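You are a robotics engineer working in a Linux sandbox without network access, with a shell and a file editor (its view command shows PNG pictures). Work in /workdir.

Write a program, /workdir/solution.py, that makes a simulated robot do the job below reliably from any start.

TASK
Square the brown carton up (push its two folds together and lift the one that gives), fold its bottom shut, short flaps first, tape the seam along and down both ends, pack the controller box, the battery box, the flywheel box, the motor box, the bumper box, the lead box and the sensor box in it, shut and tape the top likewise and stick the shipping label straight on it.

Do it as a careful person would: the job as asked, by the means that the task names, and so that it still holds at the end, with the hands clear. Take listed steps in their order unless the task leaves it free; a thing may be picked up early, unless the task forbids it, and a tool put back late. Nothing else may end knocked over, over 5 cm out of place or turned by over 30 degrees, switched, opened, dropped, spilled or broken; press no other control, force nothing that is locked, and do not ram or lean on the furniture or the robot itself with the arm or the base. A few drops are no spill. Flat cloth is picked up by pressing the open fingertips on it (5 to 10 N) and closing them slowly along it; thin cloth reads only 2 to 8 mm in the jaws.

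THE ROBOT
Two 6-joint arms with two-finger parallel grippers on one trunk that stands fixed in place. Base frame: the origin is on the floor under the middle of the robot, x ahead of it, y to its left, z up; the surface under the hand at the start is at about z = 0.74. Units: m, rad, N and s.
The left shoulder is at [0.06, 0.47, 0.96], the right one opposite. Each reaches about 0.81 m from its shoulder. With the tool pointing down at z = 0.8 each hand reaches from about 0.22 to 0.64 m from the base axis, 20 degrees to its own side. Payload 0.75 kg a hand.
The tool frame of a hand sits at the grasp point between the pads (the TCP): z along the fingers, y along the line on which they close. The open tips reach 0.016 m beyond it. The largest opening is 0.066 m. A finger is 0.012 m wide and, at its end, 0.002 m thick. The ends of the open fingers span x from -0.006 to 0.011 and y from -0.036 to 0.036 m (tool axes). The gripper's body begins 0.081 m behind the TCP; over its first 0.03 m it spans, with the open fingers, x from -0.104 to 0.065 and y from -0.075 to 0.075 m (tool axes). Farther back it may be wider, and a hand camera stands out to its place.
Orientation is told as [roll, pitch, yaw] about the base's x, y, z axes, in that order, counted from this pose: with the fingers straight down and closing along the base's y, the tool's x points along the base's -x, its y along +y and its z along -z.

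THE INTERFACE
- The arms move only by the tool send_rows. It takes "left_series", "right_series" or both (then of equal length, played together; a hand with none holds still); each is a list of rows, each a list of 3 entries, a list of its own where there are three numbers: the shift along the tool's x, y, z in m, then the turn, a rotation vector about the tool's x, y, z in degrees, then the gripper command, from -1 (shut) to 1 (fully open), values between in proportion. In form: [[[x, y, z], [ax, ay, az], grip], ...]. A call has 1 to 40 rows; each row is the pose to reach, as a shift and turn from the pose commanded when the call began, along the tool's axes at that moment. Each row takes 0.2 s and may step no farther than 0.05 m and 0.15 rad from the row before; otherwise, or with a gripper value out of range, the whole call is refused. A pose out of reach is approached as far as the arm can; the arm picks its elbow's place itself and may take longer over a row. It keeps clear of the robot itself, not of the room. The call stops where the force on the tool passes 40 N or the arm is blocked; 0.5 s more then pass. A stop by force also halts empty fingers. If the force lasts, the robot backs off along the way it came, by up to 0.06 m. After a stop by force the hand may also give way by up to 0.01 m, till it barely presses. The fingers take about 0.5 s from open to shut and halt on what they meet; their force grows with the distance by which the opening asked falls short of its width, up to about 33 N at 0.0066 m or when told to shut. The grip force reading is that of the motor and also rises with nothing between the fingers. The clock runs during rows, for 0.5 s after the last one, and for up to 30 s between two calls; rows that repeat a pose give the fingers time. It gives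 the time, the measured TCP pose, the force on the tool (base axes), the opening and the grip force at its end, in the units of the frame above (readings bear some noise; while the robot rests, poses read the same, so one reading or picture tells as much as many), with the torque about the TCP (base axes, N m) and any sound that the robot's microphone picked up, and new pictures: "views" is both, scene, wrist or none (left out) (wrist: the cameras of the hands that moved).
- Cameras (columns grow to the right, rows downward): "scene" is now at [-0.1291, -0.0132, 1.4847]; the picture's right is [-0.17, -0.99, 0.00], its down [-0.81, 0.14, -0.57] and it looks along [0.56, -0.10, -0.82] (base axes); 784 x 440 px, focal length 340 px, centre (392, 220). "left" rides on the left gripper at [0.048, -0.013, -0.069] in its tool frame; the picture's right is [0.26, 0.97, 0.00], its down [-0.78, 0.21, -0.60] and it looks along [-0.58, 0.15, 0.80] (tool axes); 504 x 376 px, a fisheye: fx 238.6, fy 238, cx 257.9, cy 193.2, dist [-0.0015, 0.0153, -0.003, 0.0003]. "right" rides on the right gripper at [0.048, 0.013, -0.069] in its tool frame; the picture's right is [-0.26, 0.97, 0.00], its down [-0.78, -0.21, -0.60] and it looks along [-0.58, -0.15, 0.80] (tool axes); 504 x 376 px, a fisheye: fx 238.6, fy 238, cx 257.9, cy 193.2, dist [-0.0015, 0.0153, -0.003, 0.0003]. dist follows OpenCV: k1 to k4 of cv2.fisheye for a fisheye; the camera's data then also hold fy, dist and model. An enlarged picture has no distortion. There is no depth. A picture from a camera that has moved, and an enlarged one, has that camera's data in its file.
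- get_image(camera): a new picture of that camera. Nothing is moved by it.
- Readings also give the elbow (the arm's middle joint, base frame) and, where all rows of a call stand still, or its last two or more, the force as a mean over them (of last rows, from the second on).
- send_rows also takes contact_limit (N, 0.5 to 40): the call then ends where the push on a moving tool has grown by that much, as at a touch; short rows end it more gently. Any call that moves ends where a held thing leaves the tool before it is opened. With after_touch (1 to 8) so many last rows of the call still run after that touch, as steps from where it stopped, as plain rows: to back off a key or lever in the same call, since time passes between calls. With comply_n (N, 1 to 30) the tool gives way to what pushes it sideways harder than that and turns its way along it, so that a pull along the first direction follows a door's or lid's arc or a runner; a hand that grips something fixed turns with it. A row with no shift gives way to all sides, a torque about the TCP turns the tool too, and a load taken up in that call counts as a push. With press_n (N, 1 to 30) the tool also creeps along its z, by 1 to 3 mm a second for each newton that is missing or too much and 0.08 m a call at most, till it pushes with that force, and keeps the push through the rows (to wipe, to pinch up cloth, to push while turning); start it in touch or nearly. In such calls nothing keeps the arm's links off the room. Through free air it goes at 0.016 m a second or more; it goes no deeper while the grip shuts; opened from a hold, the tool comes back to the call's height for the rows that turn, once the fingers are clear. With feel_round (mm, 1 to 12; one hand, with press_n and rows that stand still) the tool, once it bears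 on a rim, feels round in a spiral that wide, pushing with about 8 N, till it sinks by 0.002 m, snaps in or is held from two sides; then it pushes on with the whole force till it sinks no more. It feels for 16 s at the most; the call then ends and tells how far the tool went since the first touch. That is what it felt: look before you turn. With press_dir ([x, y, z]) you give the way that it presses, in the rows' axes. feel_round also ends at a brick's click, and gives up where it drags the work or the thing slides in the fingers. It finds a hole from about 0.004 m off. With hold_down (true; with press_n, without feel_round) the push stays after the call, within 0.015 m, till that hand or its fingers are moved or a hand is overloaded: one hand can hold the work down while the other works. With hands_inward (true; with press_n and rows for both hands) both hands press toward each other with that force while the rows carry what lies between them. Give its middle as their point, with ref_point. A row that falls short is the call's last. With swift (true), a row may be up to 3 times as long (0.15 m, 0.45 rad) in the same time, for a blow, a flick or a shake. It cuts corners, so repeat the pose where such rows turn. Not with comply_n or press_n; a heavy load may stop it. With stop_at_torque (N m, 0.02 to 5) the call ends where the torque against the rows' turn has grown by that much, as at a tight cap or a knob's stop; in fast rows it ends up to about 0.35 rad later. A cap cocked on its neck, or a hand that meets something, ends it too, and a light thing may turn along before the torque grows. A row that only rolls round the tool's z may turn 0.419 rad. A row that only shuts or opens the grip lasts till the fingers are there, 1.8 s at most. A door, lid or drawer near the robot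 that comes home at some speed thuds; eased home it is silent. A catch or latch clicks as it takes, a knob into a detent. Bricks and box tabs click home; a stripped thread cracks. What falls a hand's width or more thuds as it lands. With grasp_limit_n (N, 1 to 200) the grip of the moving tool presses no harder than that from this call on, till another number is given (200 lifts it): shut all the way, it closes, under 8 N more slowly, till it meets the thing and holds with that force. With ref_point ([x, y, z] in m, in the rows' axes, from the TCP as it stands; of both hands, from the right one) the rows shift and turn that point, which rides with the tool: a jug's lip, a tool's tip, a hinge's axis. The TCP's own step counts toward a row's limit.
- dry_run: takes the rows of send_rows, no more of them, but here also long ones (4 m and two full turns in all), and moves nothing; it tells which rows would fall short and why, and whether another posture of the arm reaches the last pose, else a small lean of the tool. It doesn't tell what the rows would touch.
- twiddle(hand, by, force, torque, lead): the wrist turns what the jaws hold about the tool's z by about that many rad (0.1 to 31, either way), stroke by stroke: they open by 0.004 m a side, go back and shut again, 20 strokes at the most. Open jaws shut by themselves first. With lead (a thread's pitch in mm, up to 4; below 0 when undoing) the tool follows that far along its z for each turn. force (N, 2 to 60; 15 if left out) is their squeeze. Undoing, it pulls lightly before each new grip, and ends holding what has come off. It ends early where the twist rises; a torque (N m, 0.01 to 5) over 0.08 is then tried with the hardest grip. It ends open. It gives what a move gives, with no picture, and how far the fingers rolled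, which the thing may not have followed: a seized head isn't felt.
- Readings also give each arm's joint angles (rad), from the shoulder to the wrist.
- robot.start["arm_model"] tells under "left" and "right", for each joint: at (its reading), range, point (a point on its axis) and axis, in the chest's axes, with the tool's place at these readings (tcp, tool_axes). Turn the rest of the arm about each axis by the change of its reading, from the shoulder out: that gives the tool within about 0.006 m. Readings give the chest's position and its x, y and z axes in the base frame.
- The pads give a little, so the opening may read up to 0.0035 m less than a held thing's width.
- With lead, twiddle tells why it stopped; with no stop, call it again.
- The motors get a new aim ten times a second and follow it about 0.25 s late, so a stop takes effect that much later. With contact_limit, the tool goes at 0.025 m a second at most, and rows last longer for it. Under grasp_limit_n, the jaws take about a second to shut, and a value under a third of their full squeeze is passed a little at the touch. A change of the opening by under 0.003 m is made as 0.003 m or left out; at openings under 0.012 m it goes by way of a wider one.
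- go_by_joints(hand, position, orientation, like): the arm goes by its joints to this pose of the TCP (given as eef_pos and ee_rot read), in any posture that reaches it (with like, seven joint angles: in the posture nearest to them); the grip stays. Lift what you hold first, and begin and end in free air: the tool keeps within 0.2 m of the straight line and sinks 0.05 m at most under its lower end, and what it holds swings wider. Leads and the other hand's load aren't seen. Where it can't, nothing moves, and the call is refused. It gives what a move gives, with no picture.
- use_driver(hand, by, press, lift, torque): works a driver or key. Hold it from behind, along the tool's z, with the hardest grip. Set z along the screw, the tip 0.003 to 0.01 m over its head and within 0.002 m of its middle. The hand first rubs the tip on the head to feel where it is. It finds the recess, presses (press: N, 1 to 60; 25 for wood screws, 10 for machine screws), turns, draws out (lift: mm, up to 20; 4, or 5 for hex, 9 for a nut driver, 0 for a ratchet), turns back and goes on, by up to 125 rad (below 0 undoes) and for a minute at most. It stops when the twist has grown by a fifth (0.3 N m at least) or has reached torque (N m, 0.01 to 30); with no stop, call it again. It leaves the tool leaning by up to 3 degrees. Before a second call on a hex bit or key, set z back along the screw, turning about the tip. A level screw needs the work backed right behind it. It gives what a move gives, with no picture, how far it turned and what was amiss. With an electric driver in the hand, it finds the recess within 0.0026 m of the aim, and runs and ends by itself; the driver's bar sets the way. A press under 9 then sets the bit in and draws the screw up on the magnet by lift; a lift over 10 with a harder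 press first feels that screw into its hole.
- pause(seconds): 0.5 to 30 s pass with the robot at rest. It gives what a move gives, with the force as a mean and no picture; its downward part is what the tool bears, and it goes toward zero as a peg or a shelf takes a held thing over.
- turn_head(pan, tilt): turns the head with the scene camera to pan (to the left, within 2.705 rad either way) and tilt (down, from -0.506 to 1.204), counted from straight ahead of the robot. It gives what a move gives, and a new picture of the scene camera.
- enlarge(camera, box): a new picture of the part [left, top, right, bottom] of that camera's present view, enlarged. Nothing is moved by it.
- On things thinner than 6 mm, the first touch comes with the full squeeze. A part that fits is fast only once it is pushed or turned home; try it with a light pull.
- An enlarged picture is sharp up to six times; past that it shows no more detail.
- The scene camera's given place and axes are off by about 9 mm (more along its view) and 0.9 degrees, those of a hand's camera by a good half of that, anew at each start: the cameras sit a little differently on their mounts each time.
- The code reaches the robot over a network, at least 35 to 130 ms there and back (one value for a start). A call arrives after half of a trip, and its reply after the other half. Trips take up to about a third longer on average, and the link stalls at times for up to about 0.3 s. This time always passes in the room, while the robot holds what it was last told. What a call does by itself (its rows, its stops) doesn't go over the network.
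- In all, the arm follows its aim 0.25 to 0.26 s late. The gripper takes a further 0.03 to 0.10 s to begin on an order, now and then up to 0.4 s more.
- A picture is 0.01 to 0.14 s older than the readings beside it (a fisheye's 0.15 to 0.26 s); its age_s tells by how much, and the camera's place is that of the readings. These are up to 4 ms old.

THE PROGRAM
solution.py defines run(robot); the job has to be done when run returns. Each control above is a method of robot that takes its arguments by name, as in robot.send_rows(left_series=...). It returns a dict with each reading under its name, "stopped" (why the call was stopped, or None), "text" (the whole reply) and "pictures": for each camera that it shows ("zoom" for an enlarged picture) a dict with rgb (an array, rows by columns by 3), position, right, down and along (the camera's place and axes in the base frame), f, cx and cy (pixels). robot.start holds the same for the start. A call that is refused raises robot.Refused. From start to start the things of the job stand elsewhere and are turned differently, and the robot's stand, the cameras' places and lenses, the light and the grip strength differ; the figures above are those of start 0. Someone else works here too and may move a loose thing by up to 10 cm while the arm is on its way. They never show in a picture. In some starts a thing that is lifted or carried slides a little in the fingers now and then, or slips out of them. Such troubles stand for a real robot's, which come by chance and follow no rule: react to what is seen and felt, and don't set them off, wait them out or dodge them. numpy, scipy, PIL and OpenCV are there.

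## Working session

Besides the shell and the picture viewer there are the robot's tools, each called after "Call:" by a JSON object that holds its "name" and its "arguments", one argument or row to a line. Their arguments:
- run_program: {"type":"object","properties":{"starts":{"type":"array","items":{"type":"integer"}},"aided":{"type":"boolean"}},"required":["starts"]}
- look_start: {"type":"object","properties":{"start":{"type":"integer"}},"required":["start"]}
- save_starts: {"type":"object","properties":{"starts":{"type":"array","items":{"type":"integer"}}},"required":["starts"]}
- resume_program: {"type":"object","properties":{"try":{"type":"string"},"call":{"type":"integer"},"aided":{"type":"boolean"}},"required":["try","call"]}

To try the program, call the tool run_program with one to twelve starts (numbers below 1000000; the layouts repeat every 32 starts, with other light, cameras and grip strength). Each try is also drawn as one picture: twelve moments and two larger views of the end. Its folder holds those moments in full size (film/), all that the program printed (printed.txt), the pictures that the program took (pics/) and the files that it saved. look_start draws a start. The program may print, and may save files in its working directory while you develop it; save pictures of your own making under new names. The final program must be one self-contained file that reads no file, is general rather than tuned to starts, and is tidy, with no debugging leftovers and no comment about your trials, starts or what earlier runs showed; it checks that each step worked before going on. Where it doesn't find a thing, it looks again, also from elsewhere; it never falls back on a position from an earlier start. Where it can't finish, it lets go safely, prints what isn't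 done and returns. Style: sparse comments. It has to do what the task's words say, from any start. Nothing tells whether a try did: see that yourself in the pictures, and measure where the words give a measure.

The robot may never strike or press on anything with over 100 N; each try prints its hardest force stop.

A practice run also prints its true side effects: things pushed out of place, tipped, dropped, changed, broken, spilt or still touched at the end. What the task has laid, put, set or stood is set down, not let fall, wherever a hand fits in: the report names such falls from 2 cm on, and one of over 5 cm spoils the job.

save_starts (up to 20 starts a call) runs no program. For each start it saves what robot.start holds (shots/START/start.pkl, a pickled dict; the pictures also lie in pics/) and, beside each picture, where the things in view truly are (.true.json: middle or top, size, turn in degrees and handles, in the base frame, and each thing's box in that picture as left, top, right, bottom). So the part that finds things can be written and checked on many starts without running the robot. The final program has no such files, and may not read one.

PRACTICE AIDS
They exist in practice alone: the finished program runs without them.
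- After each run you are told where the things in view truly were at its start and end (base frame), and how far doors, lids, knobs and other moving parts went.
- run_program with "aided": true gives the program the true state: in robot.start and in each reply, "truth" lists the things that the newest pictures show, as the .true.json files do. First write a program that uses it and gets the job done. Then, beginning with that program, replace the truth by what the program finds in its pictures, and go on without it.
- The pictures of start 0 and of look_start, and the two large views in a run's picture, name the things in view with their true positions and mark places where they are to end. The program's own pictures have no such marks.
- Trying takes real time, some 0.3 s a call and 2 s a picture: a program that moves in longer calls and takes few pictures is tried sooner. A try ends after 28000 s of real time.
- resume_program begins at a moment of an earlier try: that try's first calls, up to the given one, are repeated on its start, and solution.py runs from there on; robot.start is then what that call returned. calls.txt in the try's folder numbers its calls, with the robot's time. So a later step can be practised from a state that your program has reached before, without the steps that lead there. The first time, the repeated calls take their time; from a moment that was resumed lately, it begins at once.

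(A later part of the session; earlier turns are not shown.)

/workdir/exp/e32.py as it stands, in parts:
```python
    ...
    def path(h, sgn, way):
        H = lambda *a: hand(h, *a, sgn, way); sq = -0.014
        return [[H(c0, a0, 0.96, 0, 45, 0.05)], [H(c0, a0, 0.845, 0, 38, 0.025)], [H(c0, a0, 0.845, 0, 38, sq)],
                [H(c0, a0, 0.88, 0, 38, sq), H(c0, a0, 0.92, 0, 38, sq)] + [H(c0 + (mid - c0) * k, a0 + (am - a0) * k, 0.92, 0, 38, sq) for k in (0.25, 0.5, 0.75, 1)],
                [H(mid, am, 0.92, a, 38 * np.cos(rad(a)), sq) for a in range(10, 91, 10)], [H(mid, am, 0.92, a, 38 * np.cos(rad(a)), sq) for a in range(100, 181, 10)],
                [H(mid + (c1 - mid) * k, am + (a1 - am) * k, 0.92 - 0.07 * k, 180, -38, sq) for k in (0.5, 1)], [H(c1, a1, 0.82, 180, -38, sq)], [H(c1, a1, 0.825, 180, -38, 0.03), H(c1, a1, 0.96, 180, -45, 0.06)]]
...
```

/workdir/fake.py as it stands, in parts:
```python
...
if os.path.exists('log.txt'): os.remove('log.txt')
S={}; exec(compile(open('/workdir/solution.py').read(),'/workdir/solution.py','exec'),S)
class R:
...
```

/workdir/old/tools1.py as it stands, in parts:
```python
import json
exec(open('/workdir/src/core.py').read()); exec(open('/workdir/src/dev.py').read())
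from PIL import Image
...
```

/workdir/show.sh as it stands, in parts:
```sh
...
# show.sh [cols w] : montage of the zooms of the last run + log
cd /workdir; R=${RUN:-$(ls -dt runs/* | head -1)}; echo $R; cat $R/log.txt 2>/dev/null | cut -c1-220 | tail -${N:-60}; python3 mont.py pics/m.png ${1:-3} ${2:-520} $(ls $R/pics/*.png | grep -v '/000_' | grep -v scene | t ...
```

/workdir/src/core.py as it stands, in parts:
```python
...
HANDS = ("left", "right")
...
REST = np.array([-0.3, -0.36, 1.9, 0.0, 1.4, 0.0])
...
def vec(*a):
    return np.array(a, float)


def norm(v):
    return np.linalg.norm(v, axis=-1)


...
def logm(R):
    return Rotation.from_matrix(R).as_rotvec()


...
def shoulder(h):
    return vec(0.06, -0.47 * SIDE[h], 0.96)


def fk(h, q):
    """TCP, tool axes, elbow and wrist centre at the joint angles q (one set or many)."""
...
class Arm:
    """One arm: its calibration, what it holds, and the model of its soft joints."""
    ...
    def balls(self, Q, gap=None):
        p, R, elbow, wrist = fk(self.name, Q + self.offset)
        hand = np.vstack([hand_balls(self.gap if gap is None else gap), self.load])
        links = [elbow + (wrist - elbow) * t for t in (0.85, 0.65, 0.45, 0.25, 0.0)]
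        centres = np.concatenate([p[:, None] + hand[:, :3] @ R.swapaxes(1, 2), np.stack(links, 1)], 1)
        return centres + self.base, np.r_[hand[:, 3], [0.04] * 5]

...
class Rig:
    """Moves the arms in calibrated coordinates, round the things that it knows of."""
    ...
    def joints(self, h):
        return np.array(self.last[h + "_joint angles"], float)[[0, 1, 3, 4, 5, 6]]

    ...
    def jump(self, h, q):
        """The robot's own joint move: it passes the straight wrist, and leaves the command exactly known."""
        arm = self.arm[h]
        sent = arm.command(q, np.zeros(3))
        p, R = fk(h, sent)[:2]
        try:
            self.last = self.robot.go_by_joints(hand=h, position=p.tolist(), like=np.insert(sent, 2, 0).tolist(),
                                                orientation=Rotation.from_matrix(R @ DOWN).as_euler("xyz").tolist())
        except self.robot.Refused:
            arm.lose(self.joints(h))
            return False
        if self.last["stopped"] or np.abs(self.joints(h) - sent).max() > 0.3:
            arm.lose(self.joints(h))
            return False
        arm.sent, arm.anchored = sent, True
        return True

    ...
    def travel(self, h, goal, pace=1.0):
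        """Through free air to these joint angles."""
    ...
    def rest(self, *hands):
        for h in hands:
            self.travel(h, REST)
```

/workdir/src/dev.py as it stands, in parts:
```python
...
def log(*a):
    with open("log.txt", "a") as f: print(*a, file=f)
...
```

Call:
{"name": "run_program", "arguments": {
  "starts": [0,1,2,5,8,9,13,15],
  "aided": true
}}

```text
start 0: the program ran to its end; ended at 148 s after 65 calls; force stops 0; side effects: none; picture: runs/056_start0/film.png
truly, at the start (base frame, m): controller box middle [0.504, 0.351, 0.752], turned -90.0 degrees; brown carton inside top [0.357, -0.026, 0.828], turned -94.0 degrees; battery box middle [0.346, 0.275, 0.756], turned 169.0 degrees; flywheel box middle [0.573, -0.086, 0.75], turned 89.0 degrees; motor box middle [0.469, 0.225, 0.759], turned -131.0 degrees; bumper box middle [0.613, 0.326, 0.754], turned -10.0 degrees; lead box middle [0.589, -0.2, 0.753], turned 131.0 degrees; sensor box middle [0.63, 0.07, 0.751], turned 156.0 degrees; shipping label middle [0.682, -0.331, 0.815], turned -88.0 degrees; brown carton front bottom flap middle [0.308, -0.022, 0.742], turned to 0.0 degrees (shut 90.0, open 0.0); brown carton back bottom flap middle [0.295, -0.191, 0.752], turned to 0.0 degrees (shut 90.0, open 0.0); brown carton left bottom flap middle [0.315, 0.013, 0.749], turned to 0.0 degrees (shut 90.0, open 0.0); brown carton back wall middle [0.388, -0.199, 0.752], turned to 178.0 degrees (shut 90.0, open 0.0); brown carton left wall middle [0.404, 0.006, 0.749], turned to 2.0 degrees (shut 90.0, open 0.0); brown carton left top flap middle [0.494, -0.001, 0.749], turned to 0.0 degrees (shut 90.0, open 0.0); brown carton front top flap middle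 [0.495, -0.037, 0.742], turned to 0.0 degrees (shut 90.0, open 0.0)
truly, at the end (base frame, m): controller box middle [0.504, 0.351, 0.752], turned -90.0 degrees; brown carton inside top [0.357, -0.026, 0.828], turned -94.0 degrees; battery box middle [0.346, 0.275, 0.756], turned 169.0 degrees; flywheel box middle [0.573, -0.086, 0.75], turned 89.0 degrees; motor box middle [0.469, 0.225, 0.759], turned -131.0 degrees; bumper box middle [0.613, 0.326, 0.754], turned -10.0 degrees; lead box middle [0.589, -0.2, 0.753], turned 131.0 degrees; sensor box middle [0.63, 0.07, 0.751], turned 156.0 degrees; shipping label middle [0.682, -0.331, 0.815], turned -88.0 degrees; red tape gun middle [0.462, -0.432, 0.769], turned -13.0 degrees
truly, parts that move: brown carton front bottom flap turns from 90 (shut) to 0 (open) degrees: 0 at the start, 0 to 0 on the way, 0 at the end; brown carton back bottom flap turns from 90 (shut) to 0 (open) degrees: 0 at the start, 0 to 0 on the way, 0 at the end; brown carton left bottom flap turns from 90 (shut) to 0 (open) degrees: 0 at the start, 0 to 0 on the way, 0 at the end; brown carton back wall turns from 90 (shut) to 0 (open) degrees: 178 at the start, 178 to 178 on the way, 178 at the end; brown carton left wall turns from 90 (shut) to 0 (open) degrees: 2 at the start, 2 to 2 on the way, 2 at the end; brown carton left top flap turns from 90 (shut) to 0 (open) degrees: 0 at the start, 0 to 0 on the way, 0 at the end; brown carton front top flap turns from 90 (shut) to 0 (open) degrees: 0 at the start, 0 to 0 on the way, 0 at the end; brown carton right bottom flap turns from 90 (shut) to 0 (open) degrees: -0 at the start, -0 to -0 on the way, -0 at the end

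start 1: the program ran to its end; ended at 159 s after 64 calls; force stops 0; side effects: none; picture: runs/056_start1/film.png
truly, at the start (base frame, m): controller box middle [0.465, 0.075, 0.752], turned -106.0 degrees; brown carton inside top [0.372, -0.105, 0.828], turned -90.0 degrees; battery box middle [0.331, 0.24, 0.756], turned 174.0 degrees; flywheel box middle [0.632, -0.171, 0.75], turned 14.0 degrees; motor box middle [0.287, 0.041, 0.759], turned -163.0 degrees; bumper box middle [0.338, 0.142, 0.754], turned -97.0 degrees; lead box middle [0.565, 0.105, 0.753], turned 107.0 degrees; sensor box middle [0.627, 0.19, 0.751], turned 164.0 degrees; shipping label middle [0.673, -0.392, 0.815], turned -104.0 degrees; brown carton left bottom flap middle [0.327, -0.07, 0.749], turned to 0.0 degrees (shut 90.0, open 0.0); brown carton left wall middle [0.417, -0.07, 0.749], turned to 2.0 degrees (shut 90.0, open 0.0); brown carton front bottom flap middle [0.323, -0.105, 0.742], turned to 0.0 degrees (shut 90.0, open 0.0); brown carton left top flap middle [0.507, -0.07, 0.749], turned to 0.0 degrees (shut 90.0, open 0.0); brown carton back bottom flap middle [0.323, -0.275, 0.752], turned to 0.0 degrees (shut 90.0, open 0.0); brown carton front top flap middle [0.511, -0.105, 0.742], turned to 0.0 degrees (shut 90.0, open 0.0); brown carton back wall middle [0.417, -0.275, 0.752], turned to 178.0 degrees (shut 90.0, open 0.0)
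truly, at the end (base frame, m): brown carton middle [0.417, -0.105, 0.742], turned -90.0 degrees; controller box middle [0.465, 0.075, 0.752], turned -106.0 degrees; brown carton inside top [0.372, -0.105, 0.828], turned -90.0 degrees; battery box middle [0.331, 0.24, 0.756], turned 174.0 degrees; flywheel box middle [0.632, -0.171, 0.75], turned 14.0 degrees; motor box middle [0.287, 0.041, 0.759], turned -163.0 degrees; bumper box middle [0.338, 0.142, 0.754], turned -97.0 degrees; lead box middle [0.565, 0.105, 0.753], turned 107.0 degrees; sensor box middle [0.627, 0.19, 0.751], turned 164.0 degrees; shipping label middle [0.673, -0.392, 0.815], turned -104.0 degrees; red tape gun middle [0.452, -0.477, 0.769], turned 3.0 degrees; brown carton right bottom flap middle [0.327, -0.31, 0.745], turned to -0.0 degrees (shut 90.0, open 0.0); brown carton right wall middle [0.417, -0.31, 0.745], turned to 2.0 degrees (shut 90.0, open 0.0); brown carton back bottom flap middle [0.323, -0.275, 0.752], turned to 0.0 degrees (shut 90.0, open 0.0); brown carton back wall middle [0.417, -0.275, 0.752], turned to 178.0 degrees (shut 90.0, open 0.0); brown carton right top flap middle [0.507, -0.31, 0.745], turned to -0.0 degrees (shut 90.0, open 0.0)
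truly, parts that move: brown carton left bottom flap turns from 90 (shut) to 0 (open) degrees: 0 at the start, 0 to 0 on the way, 0 at the end; brown carton left wall turns from 90 (shut) to 0 (open) degrees: 2 at the start, 2 to 2 on the way, 2 at the end; brown carton front bottom flap turns from 90 (shut) to 0 (open) degrees: 0 at the start, 0 to 0 on the way, 0 at the end; brown carton left top flap turns from 90 (shut) to 0 (open) degrees: 0 at the start, 0 to 0 on the way, 0 at the end; brown carton back bottom flap turns from 90 (shut) to 0 (open) degrees: 0 at the start, 0 to 0 on the way, 0 at the end; brown carton front top flap turns from 90 (shut) to 0 (open) degrees: 0 at the start, 0 to 0 on the way, 0 at the end; brown carton back wall turns from 90 (shut) to 0 (open) degrees: 178 at the start, 178 to 178 on the way, 178 at the end; brown carton right bottom flap turns from 90 (shut) to 0 (open) degrees: -0 at the start, -0 to -0 on the way, -0 at the end

start 2: the program crashed; ended at 146 s after 55 calls; force stops 0; side effects: none; picture: runs/056_start2/film.png
truly, at the start (base frame, m): brown carton middle [0.376, -0.067, 0.742], turned -92.0 degrees; controller box middle [0.386, 0.13, 0.752], turned 84.0 degrees; brown carton inside top [0.332, -0.066, 0.828], turned -92.0 degrees; battery box middle [0.32, 0.267, 0.756], turned 79.0 degrees; flywheel box middle [0.592, 0.249, 0.75], turned 153.0 degrees; motor box middle [0.303, 0.11, 0.759], turned -119.0 degrees; bumper box middle [0.469, 0.324, 0.754], turned 142.0 degrees; lead box middle [0.539, 0.07, 0.753], turned 148.0 degrees; sensor box middle [0.465, 0.179, 0.751], turned 143.0 degrees; shipping label middle [0.675, -0.374, 0.815], turned -58.0 degrees; brown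 carton left bottom flap middle [0.287, -0.029, 0.749], turned to 0.0 degrees (shut 90.0, open 0.0); brown carton front bottom flap middle [0.282, -0.064, 0.742], turned to 0.0 degrees (shut 90.0, open 0.0); brown carton left wall middle [0.377, -0.032, 0.749], turned to 2.0 degrees (shut 90.0, open 0.0); brown carton back bottom flap middle [0.277, -0.234, 0.752], turned to 0.0 degrees (shut 90.0, open 0.0); brown carton back wall middle [0.371, -0.237, 0.752], turned to 178.0 degrees (shut 90.0, open 0.0); brown carton left top flap middle [0.467, -0.035, 0.749], turned to 0.0 degrees (shut 90.0, open 0.0)
truly, at the end (base frame, m): brown carton middle [0.376, -0.067, 0.742], turned -92.0 degrees; controller box middle [0.386, 0.13, 0.752], turned 84.0 degrees; brown carton inside top [0.332, -0.066, 0.828], turned -92.0 degrees; battery box middle [0.32, 0.267, 0.756], turned 79.0 degrees; flywheel box middle [0.592, 0.249, 0.75], turned 153.0 degrees; motor box middle [0.303, 0.11, 0.759], turned -119.0 degrees; bumper box middle [0.469, 0.324, 0.754], turned 142.0 degrees; lead box middle [0.539, 0.07, 0.753], turned 148.0 degrees; sensor box middle [0.465, 0.179, 0.751], turned 143.0 degrees; shipping label middle [0.675, -0.374, 0.815], turned -58.0 degrees; brown carton right bottom flap middle [0.28, -0.269, 0.745], turned to -0.0 degrees (shut 90.0, open 0.0); red tape gun middle [0.428, -0.441, 0.769], turned 9.0 degrees; brown carton back bottom flap middle [0.277, -0.234, 0.752], turned to 0.0 degrees (shut 90.0, open 0.0); brown carton back wall middle [0.371, -0.237, 0.752], turned to 178.0 degrees (shut 90.0, open 0.0); brown carton back top flap middle [0.465, -0.24, 0.752], turned to 0.0 degrees (shut 90.0, open 0.0)
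truly, parts that move: brown carton left bottom flap turns from 90 (shut) to 0 (open) degrees: 0 at the start, 0 to 0 on the way, 0 at the end; brown carton front bottom flap turns from 90 (shut) to 0 (open) degrees: 0 at the start, 0 to 0 on the way, 0 at the end; brown carton left wall turns from 90 (shut) to 0 (open) degrees: 2 at the start, 2 to 2 on the way, 2 at the end; brown carton back bottom flap turns from 90 (shut) to 0 (open) degrees: 0 at the start, 0 to 0 on the way, 0 at the end; brown carton back wall turns from 90 (shut) to 0 (open) degrees: 178 at the start, 178 to 178 on the way, 178 at the end; brown carton left top flap turns from 90 (shut) to 0 (open) degrees: 0 at the start, 0 to 0 on the way, 0 at the end; brown carton right bottom flap turns from 90 (shut) to 0 (open) degrees: -0 at the start, -0 to -0 on the way, -0 at the end; brown carton front top flap turns from 90 (shut) to 0 (open) degrees: 0 at the start, 0 to 0 on the way, 0 at the end
Traceback (most recent call last):
  File "solution.py", line 538, in run
    g.travel(h, q); t1 = g.last["t"]
    ~~~~~~~~^^^^^^
  File "solution.py", line 429, in travel
    raise Failed(f"the {h} arm is held up on its way")
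<run_path>.Failed: the right arm is held up on its way

start 5: the program crashed; ended at 131 s after 48 calls; force stops 0; side effects: none; picture: runs/056_start5/film.png
truly, at the start (base frame, m): brown carton middle [0.444, -0.026, 0.742], turned -93.0 degrees; controller box middle [0.422, 0.144, 0.752], turned 4.0 degrees; brown carton inside top [0.4, -0.024, 0.828], turned -93.0 degrees; battery box middle [0.543, 0.163, 0.756], turned -16.0 degrees; flywheel box middle [0.648, 0.226, 0.75], turned -107.0 degrees; motor box middle [0.421, 0.22, 0.759], turned -165.0 degrees; bumper box middle [0.522, 0.311, 0.754], turned 112.0 degrees; lead box middle [0.65, -0.101, 0.753], turned -80.0 degrees; sensor box middle [0.352, 0.254, 0.751], turned 93.0 degrees; shipping label middle [0.653, -0.381, 0.815], turned -88.0 degrees; brown carton back bottom flap middle [0.343, -0.191, 0.752], turned to 0.0 degrees (shut 90.0, open 0.0); brown carton back wall middle [0.437, -0.195, 0.752], turned to 178.0 degrees (shut 90.0, open 0.0); brown carton front bottom flap middle [0.351, -0.022, 0.742], turned to 0.0 degrees (shut 90.0, open 0.0); brown carton left bottom flap middle [0.356, 0.013, 0.749], turned to 0.0 degrees (shut 90.0, open 0.0); brown carton left wall middle [0.446, 0.009, 0.749], turned to 2.0 degrees (shut 90.0, open 0.0); brown carton back top flap middle [0.53, -0.2, 0.752], turned to 0.0 degrees (shut 90.0, open 0.0)
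truly, at the end (base frame, m): brown carton middle [0.444, -0.026, 0.742], turned -93.0 degrees; controller box middle [0.422, 0.144, 0.752], turned 4.0 degrees; brown carton inside top [0.4, -0.024, 0.828], turned -93.0 degrees; battery box middle [0.543, 0.163, 0.756], turned -16.0 degrees; flywheel box middle [0.648, 0.226, 0.75], turned -107.0 degrees; motor box middle [0.421, 0.22, 0.759], turned -165.0 degrees; bumper box middle [0.522, 0.311, 0.754], turned 112.0 degrees; lead box middle [0.65, -0.101, 0.753], turned -80.0 degrees; sensor box middle [0.352, 0.254, 0.751], turned 93.0 degrees; shipping label middle [0.653, -0.381, 0.815], turned -88.0 degrees; red tape gun middle [0.43, -0.448, 0.769], turned 14.0 degrees; brown carton right bottom flap middle [0.345, -0.227, 0.745], turned to -0.0 degrees (shut 90.0, open 0.0); brown carton back bottom flap middle [0.343, -0.191, 0.752], turned to 0.0 degrees (shut 90.0, open 0.0)
truly, parts that move: brown carton back bottom flap turns from 90 (shut) to 0 (open) degrees: 0 at the start, 0 to 0 on the way, 0 at the end; brown carton back wall turns from 90 (shut) to 0 (open) degrees: 178 at the start, 178 to 178 on the way, 178 at the end; brown carton front bottom flap turns from 90 (shut) to 0 (open) degrees: 0 at the start, 0 to 0 on the way, 0 at the end; brown carton left bottom flap turns from 90 (shut) to 0 (open) degrees: 0 at the start, 0 to 0 on the way, 0 at the end; brown carton left wall turns from 90 (shut) to 0 (open) degrees: 2 at the start, 2 to 2 on the way, 2 at the end; brown carton back top flap turns from 90 (shut) to 0 (open) degrees: 0 at the start, 0 to 0 on the way, 0 at the end; brown carton right bottom flap turns from 90 (shut) to 0 (open) degrees: -0 at the start, -0 to -0 on the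 way, -0 at the end; brown carton left top flap turns from 90 (shut) to 0 (open) degrees: 0 at the start, 0 to 0 on the way, 0 at the end
Traceback (most recent call last):
  File "solution.py", line 538, in run
    g.travel(h, q); t1 = g.last["t"]
    ~~~~~~~~^^^^^^
  File "solution.py", line 429, in travel
    raise Failed(f"the {h} arm is held up on its way")
<run_path>.Failed: the right arm is held up on its way

start 8: the program ran to its end; ended at 170 s after 68 calls; force stops 0; side effects: none; picture: runs/056_start8/film.png
truly, at the start (base frame, m): brown carton middle [0.365, -0.118, 0.742], turned -72.0 degrees; controller box middle [0.596, -0.043, 0.752], turned 27.0 degrees; brown carton inside top [0.323, -0.132, 0.828], turned -72.0 degrees; battery box middle [0.331, 0.246, 0.756], turned 76.0 degrees; flywheel box middle [0.443, 0.294, 0.75], turned 127.0 degrees; motor box middle [0.373, 0.143, 0.759], turned 74.0 degrees; bumper box middle [0.573, 0.184, 0.754], turned -94.0 degrees; lead box middle [0.538, 0.058, 0.753], turned -88.0 degrees; sensor box middle [0.618, 0.277, 0.751], turned 21.0 degrees; shipping label middle [0.748, -0.349, 0.815], turned -96.0 degrees; brown carton back wall middle [0.419, -0.279, 0.752], turned to 178.0 degrees (shut 90.0, open 0.0); brown carton back top flap middle [0.508, -0.25, 0.752], turned to 0.0 degrees (shut 90.0, open 0.0); brown carton back bottom flap middle [0.33, -0.309, 0.752], turned to 0.0 degrees (shut 90.0, open 0.0); brown carton left top flap middle [0.439, -0.056, 0.749], turned to 0.0 degrees (shut 90.0, open 0.0); brown carton left wall middle [0.354, -0.085, 0.749], turned to 2.0 degrees (shut 90.0, open 0.0); brown carton front top flap middle [0.454, -0.088,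 0.742], turned to 0.0 degrees (shut 90.0, open 0.0)
truly, at the end (base frame, m): brown carton middle [0.365, -0.118, 0.742], turned -72.0 degrees; controller box middle [0.596, -0.043, 0.752], turned 27.0 degrees; brown carton inside top [0.323, -0.132, 0.828], turned -72.0 degrees; battery box middle [0.331, 0.246, 0.756], turned 76.0 degrees; flywheel box middle [0.443, 0.294, 0.75], turned 127.0 degrees; motor box middle [0.373, 0.143, 0.759], turned 74.0 degrees; bumper box middle [0.573, 0.184, 0.754], turned -94.0 degrees; lead box middle [0.538, 0.058, 0.753], turned -88.0 degrees; sensor box middle [0.618, 0.277, 0.751], turned 21.0 degrees; shipping label middle [0.748, -0.349, 0.815], turned -96.0 degrees; red tape gun middle [0.515, -0.543, 0.769], turned -2.0 degrees; brown carton right bottom flap middle [0.345, -0.341, 0.745], turned to -0.0 degrees (shut 90.0, open 0.0); brown carton back bottom flap middle [0.33, -0.309, 0.752], turned to 0.0 degrees (shut 90.0, open 0.0); brown carton back wall middle [0.419, -0.279, 0.752], turned to 178.0 degrees (shut 90.0, open 0.0)
truly, parts that move: brown carton back wall turns from 90 (shut) to 0 (open) degrees: 178 at the start, 178 to 178 on the way, 178 at the end; brown carton back top flap turns from 90 (shut) to 0 (open) degrees: 0 at the start, 0 to 0 on the way, 0 at the end; brown carton back bottom flap turns from 90 (shut) to 0 (open) degrees: 0 at the start, 0 to 0 on the way, 0 at the end; brown carton left top flap turns from 90 (shut) to 0 (open) degrees: 0 at the start, 0 to 0 on the way, 0 at the end; brown carton left wall turns from 90 (shut) to 0 (open) degrees: 2 at the start, 2 to 2 on the way, 2 at the end; brown carton front top flap turns from 90 (shut) to 0 (open) degrees: 0 at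 the start, 0 to 0 on the way, 0 at the end; brown carton front bottom flap turns from 90 (shut) to 0 (open) degrees: 0 at the start, 0 to 0 on the way, 0 at the end; brown carton left bottom flap turns from 90 (shut) to 0 (open) degrees: 0 at the start, 0 to 0 on the way, 0 at the end

start 9: the program crashed; ended at 61 s after 24 calls; force stops 0; side effects: none; picture: runs/056_start9/film.png
truly, at the start (base frame, m): brown carton middle [0.319, 0.164, 0.742], turned -85.0 degrees; controller box middle [0.518, 0.5, 0.752], turned 121.0 degrees; brown carton inside top [0.274, 0.159, 0.828], turned -85.0 degrees; battery box middle [0.389, 0.356, 0.756], turned 129.0 degrees; flywheel box middle [0.526, 0.343, 0.75], turned -22.0 degrees; motor box middle [0.411, 0.508, 0.759], turned -99.0 degrees; bumper box middle [0.552, 0.252, 0.754], turned 54.0 degrees; lead box middle [0.531, 0.135, 0.753], turned -45.0 degrees; sensor box middle [0.287, 0.433, 0.751], turned 73.0 degrees; shipping label middle [0.706, -0.189, 0.815], turned -83.0 degrees; brown carton back bottom flap middle [0.241, -0.014, 0.752], turned to 0.0 degrees (shut 90.0, open 0.0); brown carton back wall middle [0.335, -0.005, 0.752], turned to 178.0 degrees (shut 90.0, open 0.0); brown carton front bottom flap middle [0.225, 0.155, 0.742], turned to 0.0 degrees (shut 90.0, open 0.0); brown carton back top flap middle [0.428, 0.003, 0.752], turned to 0.0 degrees (shut 90.0, open 0.0); brown carton left bottom flap middle [0.226, 0.19, 0.749], turned to 0.0 degrees (shut 90.0, open 0.0); brown carton left wall middle [0.315, 0.199, 0.749], turned to 2.0 degrees (shut 90.0, open 0.0)
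truly, at the end (base frame, m): brown carton middle [0.319, 0.164, 0.742], turned -85.0 degrees; controller box middle [0.518, 0.5, 0.752], turned 121.0 degrees; brown carton inside top [0.274, 0.159, 0.828], turned -85.0 degrees; battery box middle [0.389, 0.356, 0.756], turned 129.0 degrees; flywheel box middle [0.526, 0.343, 0.75], turned -22.0 degrees; motor box middle [0.411, 0.508, 0.759], turned -99.0 degrees; bumper box middle [0.552, 0.252, 0.754], turned 54.0 degrees; lead box middle [0.531, 0.135, 0.753], turned -45.0 degrees; sensor box middle [0.287, 0.433, 0.751], turned 73.0 degrees; shipping label middle [0.706, -0.189, 0.815], turned -83.0 degrees; brown carton left bottom flap middle [0.226, 0.19, 0.749], turned to 0.0 degrees (shut 90.0, open 0.0); brown carton front bottom flap middle [0.225, 0.155, 0.742], turned to 0.0 degrees (shut 90.0, open 0.0); brown carton left wall middle [0.315, 0.199, 0.749], turned to 2.0 degrees (shut 90.0, open 0.0); brown carton left top flap middle [0.405, 0.207, 0.749], turned to 0.0 degrees (shut 90.0, open 0.0); red tape gun middle [0.457, -0.336, 0.769], turned -13.0 degrees; brown carton front top flap middle [0.412, 0.173, 0.742], turned to 0.0 degrees (shut 90.0, open 0.0)
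truly, parts that move: brown carton back bottom flap turns from 90 (shut) to 0 (open) degrees: 0 at the start, 0 to 0 on the way, 0 at the end; brown carton back wall turns from 90 (shut) to 0 (open) degrees: 178 at the start, 178 to 178 on the way, 178 at the end; brown carton front bottom flap turns from 90 (shut) to 0 (open) degrees: 0 at the start, 0 to 0 on the way, 0 at the end; brown carton back top flap turns from 90 (shut) to 0 (open) degrees: 0 at the start, 0 to 0 on the way, 0 at the end; brown carton left bottom flap turns from 90 (shut) to 0 (open) degrees: 0 at the start, 0 to 0 on the way, 0 at the end; brown carton left wall turns from 90 (shut) to 0 (open) degrees: 2 at the start, 2 to 2 on the way, 2 at the end; brown carton left top flap turns from 90 (shut) to 0 (open) degrees: 0 at the start, 0 to 0 on the way, 0 at the end; brown carton front top flap turns from 90 (shut) to 0 (open) degrees: 0 at the start, 0 to 0 on the way, 0 at the end
Traceback (most recent call last):
  File "solution.py", line 538, in run
    g.travel(h, q); t1 = g.last["t"]
    ~~~~~~~~^^^^^^
  File "solution.py", line 429, in travel
    raise Failed(f"the {h} arm is held up on its way")
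<run_path>.Failed: the left arm is held up on its way

start 13: the program crashed; ended at 120 s after 46 calls; force stops 0; side effects: none; picture: runs/056_start13/film.png
truly, at the start (base frame, m): brown carton middle [0.412, -0.016, 0.742], turned -92.0 degrees; controller box middle [0.492, 0.285, 0.752], turned -52.0 degrees; brown carton inside top [0.367, -0.015, 0.828], turned -92.0 degrees; battery box middle [0.52, 0.401, 0.756], turned 84.0 degrees; flywheel box middle [0.668, 0.292, 0.75], turned -14.0 degrees; motor box middle [0.326, 0.254, 0.759], turned 17.0 degrees; bumper box middle [0.553, 0.158, 0.754], turned 18.0 degrees; lead box middle [0.659, 0.194, 0.753], turned 79.0 degrees; sensor box middle [0.359, 0.386, 0.751], turned 63.0 degrees; shipping label middle [0.741, -0.263, 0.815], turned -118.0 degrees; brown carton front bottom flap middle [0.318, -0.013, 0.742], turned to 0.0 degrees (shut 90.0, open 0.0); brown carton left bottom flap middle [0.323, 0.022, 0.749], turned to 0.0 degrees (shut 90.0, open 0.0); brown carton back bottom flap middle [0.312, -0.183, 0.752], turned to 0.0 degrees (shut 90.0, open 0.0); brown carton left wall middle [0.413, 0.019, 0.749], turned to 2.0 degrees (shut 90.0, open 0.0); brown carton back wall middle [0.406, -0.186, 0.752], turned to 178.0 degrees (shut 90.0, open 0.0); brown carton left top flap middle [0.503, 0.015, 0.749], turned to 0.0 degrees (shut 90.0, open 0.0)
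truly, at the end (base frame, m): brown carton middle [0.412, -0.016, 0.742], turned -92.0 degrees; controller box middle [0.492, 0.285, 0.752], turned -52.0 degrees; brown carton inside top [0.367, -0.015, 0.828], turned -92.0 degrees; battery box middle [0.52, 0.401, 0.756], turned 84.0 degrees; flywheel box middle [0.668, 0.292, 0.75], turned -14.0 degrees; motor box middle [0.326, 0.254, 0.759], turned 17.0 degrees; bumper box middle [0.553, 0.158, 0.754], turned 18.0 degrees; lead box middle [0.659, 0.194, 0.753], turned 79.0 degrees; sensor box middle [0.359, 0.386, 0.751], turned 63.0 degrees; shipping label middle [0.741, -0.263, 0.815], turned -118.0 degrees; brown carton right bottom flap middle [0.314, -0.218, 0.745], turned to -0.0 degrees (shut 90.0, open 0.0); brown carton back bottom flap middle [0.312, -0.183, 0.752], turned to 0.0 degrees (shut 90.0, open 0.0)
truly, parts that move: brown carton front bottom flap turns from 90 (shut) to 0 (open) degrees: 0 at the start, 0 to 0 on the way, 0 at the end; brown carton left bottom flap turns from 90 (shut) to 0 (open) degrees: 0 at the start, 0 to 0 on the way, 0 at the end; brown carton back bottom flap turns from 90 (shut) to 0 (open) degrees: 0 at the start, 0 to 0 on the way, 0 at the end; brown carton left wall turns from 90 (shut) to 0 (open) degrees: 2 at the start, 2 to 2 on the way, 2 at the end; brown carton back wall turns from 90 (shut) to 0 (open) degrees: 178 at the start, 178 to 178 on the way, 178 at the end; brown carton left top flap turns from 90 (shut) to 0 (open) degrees: 0 at the start, 0 to 0 on the way, 0 at the end; brown carton right bottom flap turns from 90 (shut) to 0 (open) degrees: -0 at the start, -0 to -0 on the way, -0 at the end; brown carton front top flap turns from 90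 (shut) to 0 (open) degrees: 0 at the start, 0 to 0 on the way, 0 at the end
Traceback (most recent call last):
  File "solution.py", line 538, in run
    g.travel(h, q); t1 = g.last["t"]
    ~~~~~~~~^^^^^^
  File "solution.py", line 429, in travel
    raise Failed(f"the {h} arm is held up on its way")
<run_path>.Failed: the right arm is held up on its way

start 15: the program crashed; ended at 125 s after 48 calls; force stops 0; side effects: none; picture: runs/056_start15/film.png
truly, at the start (base frame, m): brown carton middle [0.417, -0.005, 0.742], turned -90.0 degrees; controller box middle [0.618, 0.073, 0.752], turned 86.0 degrees; brown carton inside top [0.372, -0.005, 0.828], turned -90.0 degrees; battery box middle [0.416, 0.372, 0.756], turned -53.0 degrees; flywheel box middle [0.635, 0.187, 0.75], turned 124.0 degrees; motor box middle [0.302, 0.339, 0.759], turned 85.0 degrees; bumper box middle [0.543, 0.321, 0.754], turned 68.0 degrees; lead box middle [0.624, -0.093, 0.753], turned 159.0 degrees; sensor box middle [0.314, 0.257, 0.751], turned 73.0 degrees; shipping label middle [0.667, -0.29, 0.815], turned -90.0 degrees; brown carton front bottom flap middle [0.323, -0.005, 0.742], turned to 0.0 degrees (shut 90.0, open 0.0); brown carton left bottom flap middle [0.327, 0.03, 0.749], turned to 0.0 degrees (shut 90.0, open 0.0); brown carton back bottom flap middle [0.323, -0.175, 0.752], turned to 0.0 degrees (shut 90.0, open 0.0); brown carton left wall middle [0.417, 0.03, 0.749], turned to 2.0 degrees (shut 90.0, open 0.0); brown carton back wall middle [0.417, -0.175, 0.752], turned to 178.0 degrees (shut 90.0, open 0.0); brown carton front top flap middle [0.511, -0.005, 0.742], turned to 0.0 degrees (shut 90.0, open 0.0)
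truly, at the end (base frame, m): controller box middle [0.618, 0.073, 0.752], turned 86.0 degrees; brown carton inside top [0.372, -0.005, 0.828], turned -90.0 degrees; battery box middle [0.416, 0.372, 0.756], turned -53.0 degrees; flywheel box middle [0.635, 0.187, 0.75], turned 124.0 degrees; motor box middle [0.302, 0.339, 0.759], turned 85.0 degrees; bumper box middle [0.543, 0.321, 0.754], turned 68.0 degrees; lead box middle [0.624, -0.093, 0.753], turned 159.0 degrees; sensor box middle [0.314, 0.257, 0.751], turned 73.0 degrees; shipping label middle [0.667, -0.29, 0.815], turned -90.0 degrees; red tape gun middle [0.436, -0.408, 0.769], turned 5.0 degrees; brown carton right bottom flap middle [0.327, -0.21, 0.745], turned to -0.0 degrees (shut 90.0, open 0.0)
truly, parts that move: brown carton front bottom flap turns from 90 (shut) to 0 (open) degrees: 0 at the start, 0 to 0 on the way, 0 at the end; brown carton left bottom flap turns from 90 (shut) to 0 (open) degrees: 0 at the start, 0 to 0 on the way, 0 at the end; brown carton back bottom flap turns from 90 (shut) to 0 (open) degrees: 0 at the start, 0 to 0 on the way, 0 at the end; brown carton left wall turns from 90 (shut) to 0 (open) degrees: 2 at the start, 2 to 2 on the way, 2 at the end; brown carton back wall turns from 90 (shut) to 0 (open) degrees: 178 at the start, 178 to 178 on the way, 178 at the end; brown carton front top flap turns from 90 (shut) to 0 (open) degrees: 0 at the start, 0 to 0 on the way, 0 at the end; brown carton right bottom flap turns from 90 (shut) to 0 (open) degrees: -0 at the start, -0 to -0 on the way, -0 at the end; brown carton left top flap turns from 90 (shut) to 0 (open) degrees: 0 at the start, 0 to 0 on the way, 0 at the end
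Traceback (most recent call last):
  File "solution.py", line 538, in run
    g.travel(h, q); t1 = g.last["t"]
    ~~~~~~~~^^^^^^
  File "solution.py", line 429, in travel
    raise Failed(f"the {h} arm is held up on its way")
<run_path>.Failed: the right arm is held up on its way
```

```bash
cd /workdir; for s in 2 5 9 13 15; do echo "== $s"; tail -6 runs/056_start$s/log.txt | cut -c1-260 | uniq | tail -4; done; cut -c1-200 runs/056_start0/log.txt | head -14; tail -12 runs/056_start9/calls.txt | cut -c1-250
```

```text
== 2
   #52 send_rows: right hand out of reach, approached as far as the arm can: row 13 (row 13: the arm would meet the robot's body; short by 0.005 m and 0.052 rad)
   #53 send_rows: right hand out of reach, approached as far as the arm can: row 1 (row 1: the arm would meet the robot's body; short by 0.005 m and 0.052 rad)
   #54 send_rows: right hand out of reach, approached as far as the arm can: row 1 (row 1: the arm would meet the robot's body; short by 0.006 m and 0.052 rad)
   #55 send_rows: right hand out of reach, approached as far as the arm can: row 1 (row 1: the arm would meet the robot's body; short by 0.005 m and 0.052 rad)
== 5
   #45 send_rows: right hand out of reach, approached as far as the arm can: row 19 (row 19: the arm would meet the robot's body; short by 0.009 m and 0.035 rad)
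   #46 send_rows: right hand out of reach, approached as far as the arm can: row 1 (row 1: the arm would meet the robot's body; short by 0.011 m and 0.035 rad)
   #47 send_rows: right hand out of reach, approached as far as the arm can: row 1 (row 1: the arm would meet the robot's body; short by 0.012 m and 0.035 rad)
   #48 send_rows: right hand out of reach, approached as far as the arm can: row 1 (row 1: the arm would meet the robot's body; short by 0.012 m and 0.035 rad)
== 9
   #21 send_rows: left hand out of reach, approached as far as the arm can: row 36 (row 36: the arm would meet the robot's body; short by 0.007 m and 0.052 rad)
   #22 send_rows: left hand out of reach, approached as far as the arm can: row 1 (row 1: the arm would meet the robot's body; short by 0.004 m and 0.035 rad)
   #23 send_rows: left hand out of reach, approached as far as the arm can: row 1 (row 1: the arm would meet the robot's body; short by 0.004 m and 0.035 rad)
   #24 send_rows: left hand out of reach, approached as far as the arm can: row 1 (row 1: the arm would meet the robot's body; short by 0.004 m and 0.035 rad)
== 13
   #43 send_rows: right hand out of reach, approached as far as the arm can: row 3 (row 3: the arm would meet the robot's body; short by 0.003 m and 0.017 rad)
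   #44 send_rows: right hand out of reach, approached as far as the arm can: row 1 (row 1: the arm would meet the robot's body; short by 0.007 m and 0.017 rad)
   #45 send_rows: right hand out of reach, approached as far as the arm can: row 1 (row 1: the arm would meet the robot's body; short by 0.008 m and 0.017 rad)
   #46 send_rows: right hand out of reach, approached as far as the arm can: row 1 (row 1: the arm would meet the robot's body; short by 0.008 m and 0.017 rad)
== 15
   #45 send_rows: right hand out of reach, approached as far as the arm can: row 20 (row 20: the arm would meet the robot's body; short by 0.009 m and 0.035 rad)
   #46 send_rows: right hand out of reach, approached as far as the arm can: row 1 (row 1: the arm would meet the robot's body; short by 0.009 m and 0.035 rad)
   #47 send_rows: right hand out of reach, approached as far as the arm can: row 1 (row 1: the arm would meet the robot's body; short by 0.008 m and 0.035 rad)
   #48 send_rows: right hand out of reach, approached as far as the arm can: row 1 (row 1: the arm would meet the robot's body; short by 0.009 m and 0.035 rad)
rest #4 t=10 l tip[0.34  0.556 1.056] e[-0. -1. -4.] r[-0.  0. -0.] F[ 3. -0.  2.] w66.0
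rest #4 t=10 r tip[ 0.34  -0.557  1.057] e[-0.  0. -3.] r[0. 1. 0.] F[ 2. -0.  2.] w66.0
left 67
left [ 0.6  0.7  0.8 -0.1  1.8  0.5] dq 1.1 calls 2 s 4.2 err [ 0.1 -0.1  0.2 -0.3 -0.1  0.4]
left [ 1.6  0.7  0.9 -0.   1.2 -2.8] dq 3.3 calls 3 s 11.9 err [ 0.  -0.   0.6  0.2 -0.4  0. ]
left [ 0.5  0.8  0.8  0.1  1.  -0.3] dq 2.5 calls 3 s 10.1 err [-0.1  0.2 -0.6  0.3  0.1 -0.1]
left [ 0.4  0.7  1.1  0.1  1.  -0.3] dq 0.3 calls 2 s 1.4 err [-0.1  0.1  0.2  0.3 -0.1  0.1]
left [ 0.7 -0.1  2.2 -2.7 -1.1 -2. ] dq 2.8 calls 5 s 6.1 err [-0.   0.4  0.1 -0.3 -0.2  0. ]
left [ 1.1  0.1  1.9 -2.7 -1.2 -1. ] dq 1.0 calls 2 s 2.1 err [-0.1 -0.1 -0.1  0.4 -0.3 -0.2]
left [ 1.7  0.2  1.7  1.9 -0.4  2. ] dq 4.6 calls 4 s 19.0 err [ 0.   0.1 -0.4  1.1 -0.2 -0.9]
left [ 1.6  0.6  1.1  2.  -0.7  2.1] dq 0.6 calls 2 s 1.8 err [-0.  -0.1 -0.   0.9 -0.3 -0.4]
right 123
right [ 1.8  0.9  0.8 -1.2  1.2 -0.9] dq 2.1 calls 3 s 9.8 err [ 0.1  0.2 -0.6  0.3 -0.  -0.5]
right [ 1.8  1.   0.7 -0.9  1.2 -1.3] dq 0.5 calls 2 s 1.7 err [ 0.1 -0.   0.5  0.6 -0.3 -0.2]
13 26.5 s send_rows
14 30.4 s send_rows
15 31.2 s send_rows
16 39.7 s send_rows
17 43.7 s send_rows
18 44.5 s send_rows
19 50.2 s send_rows
20 51.0 s send_rows
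21 58.7 s send_rows
22 59.5 s send_rows
23 60.2 s send_rows
24 61.0 s send_rows
```

```bash
cd /workdir && cat > exp/s2.py <<'EOF'
import re
def run(robot):
    g = Rig(robot); h = "right"
    for h in HANDS: g.jump(h, g.joints(h))
    g.rest(*HANDS)
    def probe(h, Q):
        p0, R0 = fk(h, g.arm[h].sent)[:2]; p, R = fk(h, Q)[:2]
        r = robot.dry_run(**{h + "_series": [[a.tolist(), b.tolist(), 1.0] for a, b in zip((p - p0) @ R0, np.degrees(logm(R0.T @ R)))]})
        m = re.search(r"row (\d+): ([^;]*)", r["text"])
        return (Q[int(m.group(1)) - 1], m.group(2)[-12:]) if m else (None, r["text"][:80])
    for h in HANDS:
      for a, b in ((1.0, 2.19), (-0.7, -1.82)):
        q0 = vec(0.3, 0.0, 1.2, 0, a, 0); g.travel(h, q0); g.jump(h, q0); q0 = g.arm[h].sent; out = []
        for c in np.arange(-3, 3.01, 0.25):
            q1 = q0.copy(); q1[5] = c; q2 = q1.copy(); q2[4] = b
            q, why = probe(h, np.vstack([np.linspace(q0, q1, 9)[1:], np.linspace(q1, q2, 31)[1:]]))
            out.append(f"{c:.2f}:" + ("-" if q is None else f"{q[4]:.2f}"))
        log(h, a, " ".join(out), why)
      g.rest(h)
    h = "right"
    for q3, q4, q5 in ((0, 2.0, 0), (0, 1.4, 0), (0, 1.4, 3), (0, 0.7, 0), (1.5, 1.4, 0), (0, 2.0, 1.5)):
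        q0 = vec(0.3, 0.0, 1.2, q3, q4, q5); g.travel(h, q0); g.jump(h, q0); q0 = g.arm[h].sent; q1 = q0.copy(); q1[1] = -0.9; q2 = q1.copy(); q2[2] = 3.05
        q, why = probe(h, np.vstack([np.linspace(q0, q1, 9)[1:], np.linspace(q1, q2, 31)[1:]])); log(q3, q4, q5, q, why)
EOF
cat src/core.py src/dev.py exp/s2.py > solution.py
```

```text
(no output)
```

Call:
{"name": "run_program", "arguments": {
  "starts": [0]
}}

```text
start 0: the program ran to its end; ended at 76 s after 138 calls; force stops 0; side effects: none; picture: runs/057_start0/film.png
truly, at the start (base frame, m): controller box middle [0.504, 0.351, 0.752], turned -90.0 degrees; brown carton inside top [0.357, -0.026, 0.828], turned -94.0 degrees; battery box middle [0.346, 0.275, 0.756], turned 169.0 degrees; flywheel box middle [0.573, -0.086, 0.75], turned 89.0 degrees; motor box middle [0.469, 0.225, 0.759], turned -131.0 degrees; bumper box middle [0.613, 0.326, 0.754], turned -10.0 degrees; lead box middle [0.589, -0.2, 0.753], turned 131.0 degrees; sensor box middle [0.63, 0.07, 0.751], turned 156.0 degrees; shipping label middle [0.682, -0.331, 0.815], turned -88.0 degrees; brown carton front bottom flap middle [0.308, -0.022, 0.742], turned to 0.0 degrees (shut 90.0, open 0.0); brown carton back bottom flap middle [0.295, -0.191, 0.752], turned to 0.0 degrees (shut 90.0, open 0.0); brown carton left bottom flap middle [0.315, 0.013, 0.749], turned to 0.0 degrees (shut 90.0, open 0.0); brown carton back wall middle [0.388, -0.199, 0.752], turned to 178.0 degrees (shut 90.0, open 0.0); brown carton left wall middle [0.404, 0.006, 0.749], turned to 2.0 degrees (shut 90.0, open 0.0); brown carton left top flap middle [0.494, -0.001, 0.749], turned to 0.0 degrees (shut 90.0, open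 0.0); brown carton front top flap middle [0.495, -0.037, 0.742], turned to 0.0 degrees (shut 90.0, open 0.0)
truly, at the end (base frame, m): controller box middle [0.504, 0.351, 0.752], turned -90.0 degrees; brown carton inside top [0.357, -0.026, 0.828], turned -94.0 degrees; battery box middle [0.346, 0.275, 0.756], turned 169.0 degrees; flywheel box middle [0.573, -0.086, 0.75], turned 89.0 degrees; motor box middle [0.469, 0.225, 0.759], turned -131.0 degrees; bumper box middle [0.613, 0.326, 0.754], turned -10.0 degrees; lead box middle [0.589, -0.2, 0.753], turned 131.0 degrees; sensor box middle [0.63, 0.07, 0.751], turned 156.0 degrees; shipping label middle [0.682, -0.331, 0.815], turned -88.0 degrees; red tape gun middle [0.462, -0.432, 0.769], turned -13.0 degrees
truly, parts that move: brown carton front bottom flap turns from 90 (shut) to 0 (open) degrees: 0 at the start, 0 to 0 on the way, 0 at the end; brown carton back bottom flap turns from 90 (shut) to 0 (open) degrees: 0 at the start, 0 to 0 on the way, 0 at the end; brown carton left bottom flap turns from 90 (shut) to 0 (open) degrees: 0 at the start, 0 to 0 on the way, 0 at the end; brown carton back wall turns from 90 (shut) to 0 (open) degrees: 178 at the start, 178 to 178 on the way, 178 at the end; brown carton left wall turns from 90 (shut) to 0 (open) degrees: 2 at the start, 2 to 2 on the way, 2 at the end; brown carton left top flap turns from 90 (shut) to 0 (open) degrees: 0 at the start, 0 to 0 on the way, 0 at the end; brown carton front top flap turns from 90 (shut) to 0 (open) degrees: 0 at the start, 0 to 0 on the way, 0 at the end
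```

```bash
cd /workdir && cat $(ls -dt runs/* | head -1)/log.txt | cut -c1-420
```

```text
left 1.0 -3.00:- -2.75:- -2.50:- -2.25:- -2.00:- -1.75:- -1.50:- -1.25:- -1.00:- -0.75:- -0.50:- -0.25:- 0.00:- 0.25:- 0.50:- 0.75:- 1.00:- 1.25:- 1.50:- 1.75:- 2.00:- 2.25:- 2.50:- 2.75:- 3.00:- every row is in reach
left -0.7 -3.00:- -2.75:- -2.50:- -2.25:- -2.00:- -1.75:- -1.50:- -1.25:- -1.00:- -0.75:- -0.50:- -0.25:- 0.00:- 0.25:- 0.50:- 0.75:- 1.00:- 1.25:- 1.50:- 1.75:- 2.00:- 2.25:- 2.50:- 2.75:- 3.00:- every row is in reach
right 1.0 -3.00:- -2.75:- -2.50:- -2.25:- -2.00:- -1.75:- -1.50:- -1.25:- -1.00:- -0.75:- -0.50:- -0.25:- 0.00:- 0.25:- 0.50:- 0.75:- 1.00:- 1.25:- 1.50:- 1.75:- 2.00:- 2.25:- 2.50:- 2.75:- 3.00:- every row is in reach
right -0.7 -3.00:- -2.75:- -2.50:- -2.25:- -2.00:- -1.75:- -1.50:- -1.25:- -1.00:- -0.75:- -0.50:- -0.25:- 0.00:- 0.25:- 0.50:- 0.75:- 1.00:- 1.25:- 1.50:- 1.75:- 2.00:- 2.25:- 2.50:- 2.75:- 3.00:- every row is in reach
0 2.0 0 [ 0.303 -0.9    2.491  0.     2.004 -0.005] robot's body
0 1.4 0 [ 0.303 -0.9    2.739  0.     1.395 -0.005] robot's body
0 1.4 3 [ 0.303 -0.9    2.739  0.     1.395  3.005] robot's body
0 0.7 0 [ 0.303 -0.9    2.926  0.     0.695 -0.005] robot's body
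1.5 1.4 0 None every row is in reach
0 2.0 1.5 [ 0.303 -0.9    2.429 -0.007  2.004  1.505] robot's body
```

```bash
cd /workdir && cat > tools.py <<'EOF'
import json, glob, os
exec(open('/workdir/src/core.py').read())
if os.path.exists('/workdir/src/see.py'): exec(compile(open('/workdir/src/see.py').read(),'/workdir/src/see.py','exec'))
exec(open('/workdir/src/dev.py').read())
from PIL import Image
def load(f):
    d=json.load(open(f.replace('.png','.json')))
    for k in ('position','right','down','along'): d[k]=np.array(d[k])
    d['rgb']=np.array(Image.open(f).convert('RGB')); return d
def sheet(ims, cols, w, name='pics/m.png'):
    ims=[cv2.resize(np.ascontiguousarray(i),(w,int(w*i.shape[0]/i.shape[1])),interpolation=cv2.INTER_AREA) for i in ims]
    H=max(i.shape[0] for i in ims); out=np.zeros((H*((len(ims)+cols-1)//cols),w*cols,3),np.uint8)
    for k,i in enumerate(ims): out[k//cols*H:k//cols*H+i.shape[0],k%cols*w:k%cols*w+w]=i
    Image.fromarray(out).save('/workdir/'+name)
EOF
python3 - <<'EOF'
exec(open('tools.py').read())
A=Arm('right',REST)
for q in ([0.303,-0.9,2.491,0,2.004,0],[0.303,-0.9,2.739,0,1.395,0],[0.303,-0.9,2.739,0,1.395,3],[.303,-0.9,2.926,0,.695,0],[.303,-.9,2.429,0,2.0,1.5],[.303,-.9,3.05,1.5,1.4,0]):
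    q=np.array(q); c,r=A.balls(q[None]); c=c[0]-shoulder('right'); p,R,e,w=fk('right',q)
    rad_=norm(c[:,:2])-r; i=np.argmin(rad_[:-5]); print((p-shoulder('right')).round(3),'minrad',rad_[i].round(3),'z',(c[i,2]+.96).round(3),'low',(c[:,2]-r+.96).min().round(3))
for s in (0,1,8):
    D=pickle.load(open(f'runs/056_start{s}/data.pkl','rb')); print({k:D[k]['rgb'].shape+(round(D[k]['f']),) for k in ('scene','flat','left','right')})
D=pickle.load(open(f'runs/056_start8/data.pkl','rb'))
sheet([D[k]['rgb'] for k in ('scene','flat','left','right')]+[s['pic']['rgb'] for s in D['shots'][::2]],4,450)
EOF
```

```text
[0.014 0.004 0.048] minrad -0.013 z 1.103 low 0.994
[ 0.07   0.022 -0.045] minrad 0.013 z 0.999 low 0.899
[ 0.07   0.022 -0.045] minrad -0.021 z 1.031 low 0.899
[ 0.146  0.046 -0.081] minrad 0.036 z 1.062 low 0.863
[0.025 0.008 0.061] minrad -0.02 z 1.087 low 0.993
[0.012 0.209 0.039] minrad 0.017 z 1.029 low 0.935
{'scene': (440, 784, 3, 340), 'flat': (440, 784, 3, 1280), 'left': (440, 784, 3, 818), 'right': (440, 784, 3, 847)}
{'scene': (440, 784, 3, 306), 'flat': (440, 784, 3, 1346), 'left': (440, 784, 3, 818), 'right': (440, 784, 3, 847)}
{'scene': (440, 784, 3, 306), 'flat': (440, 784, 3, 998), 'left': (440, 784, 3, 819), 'right': (440, 784, 3, 848)}
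```

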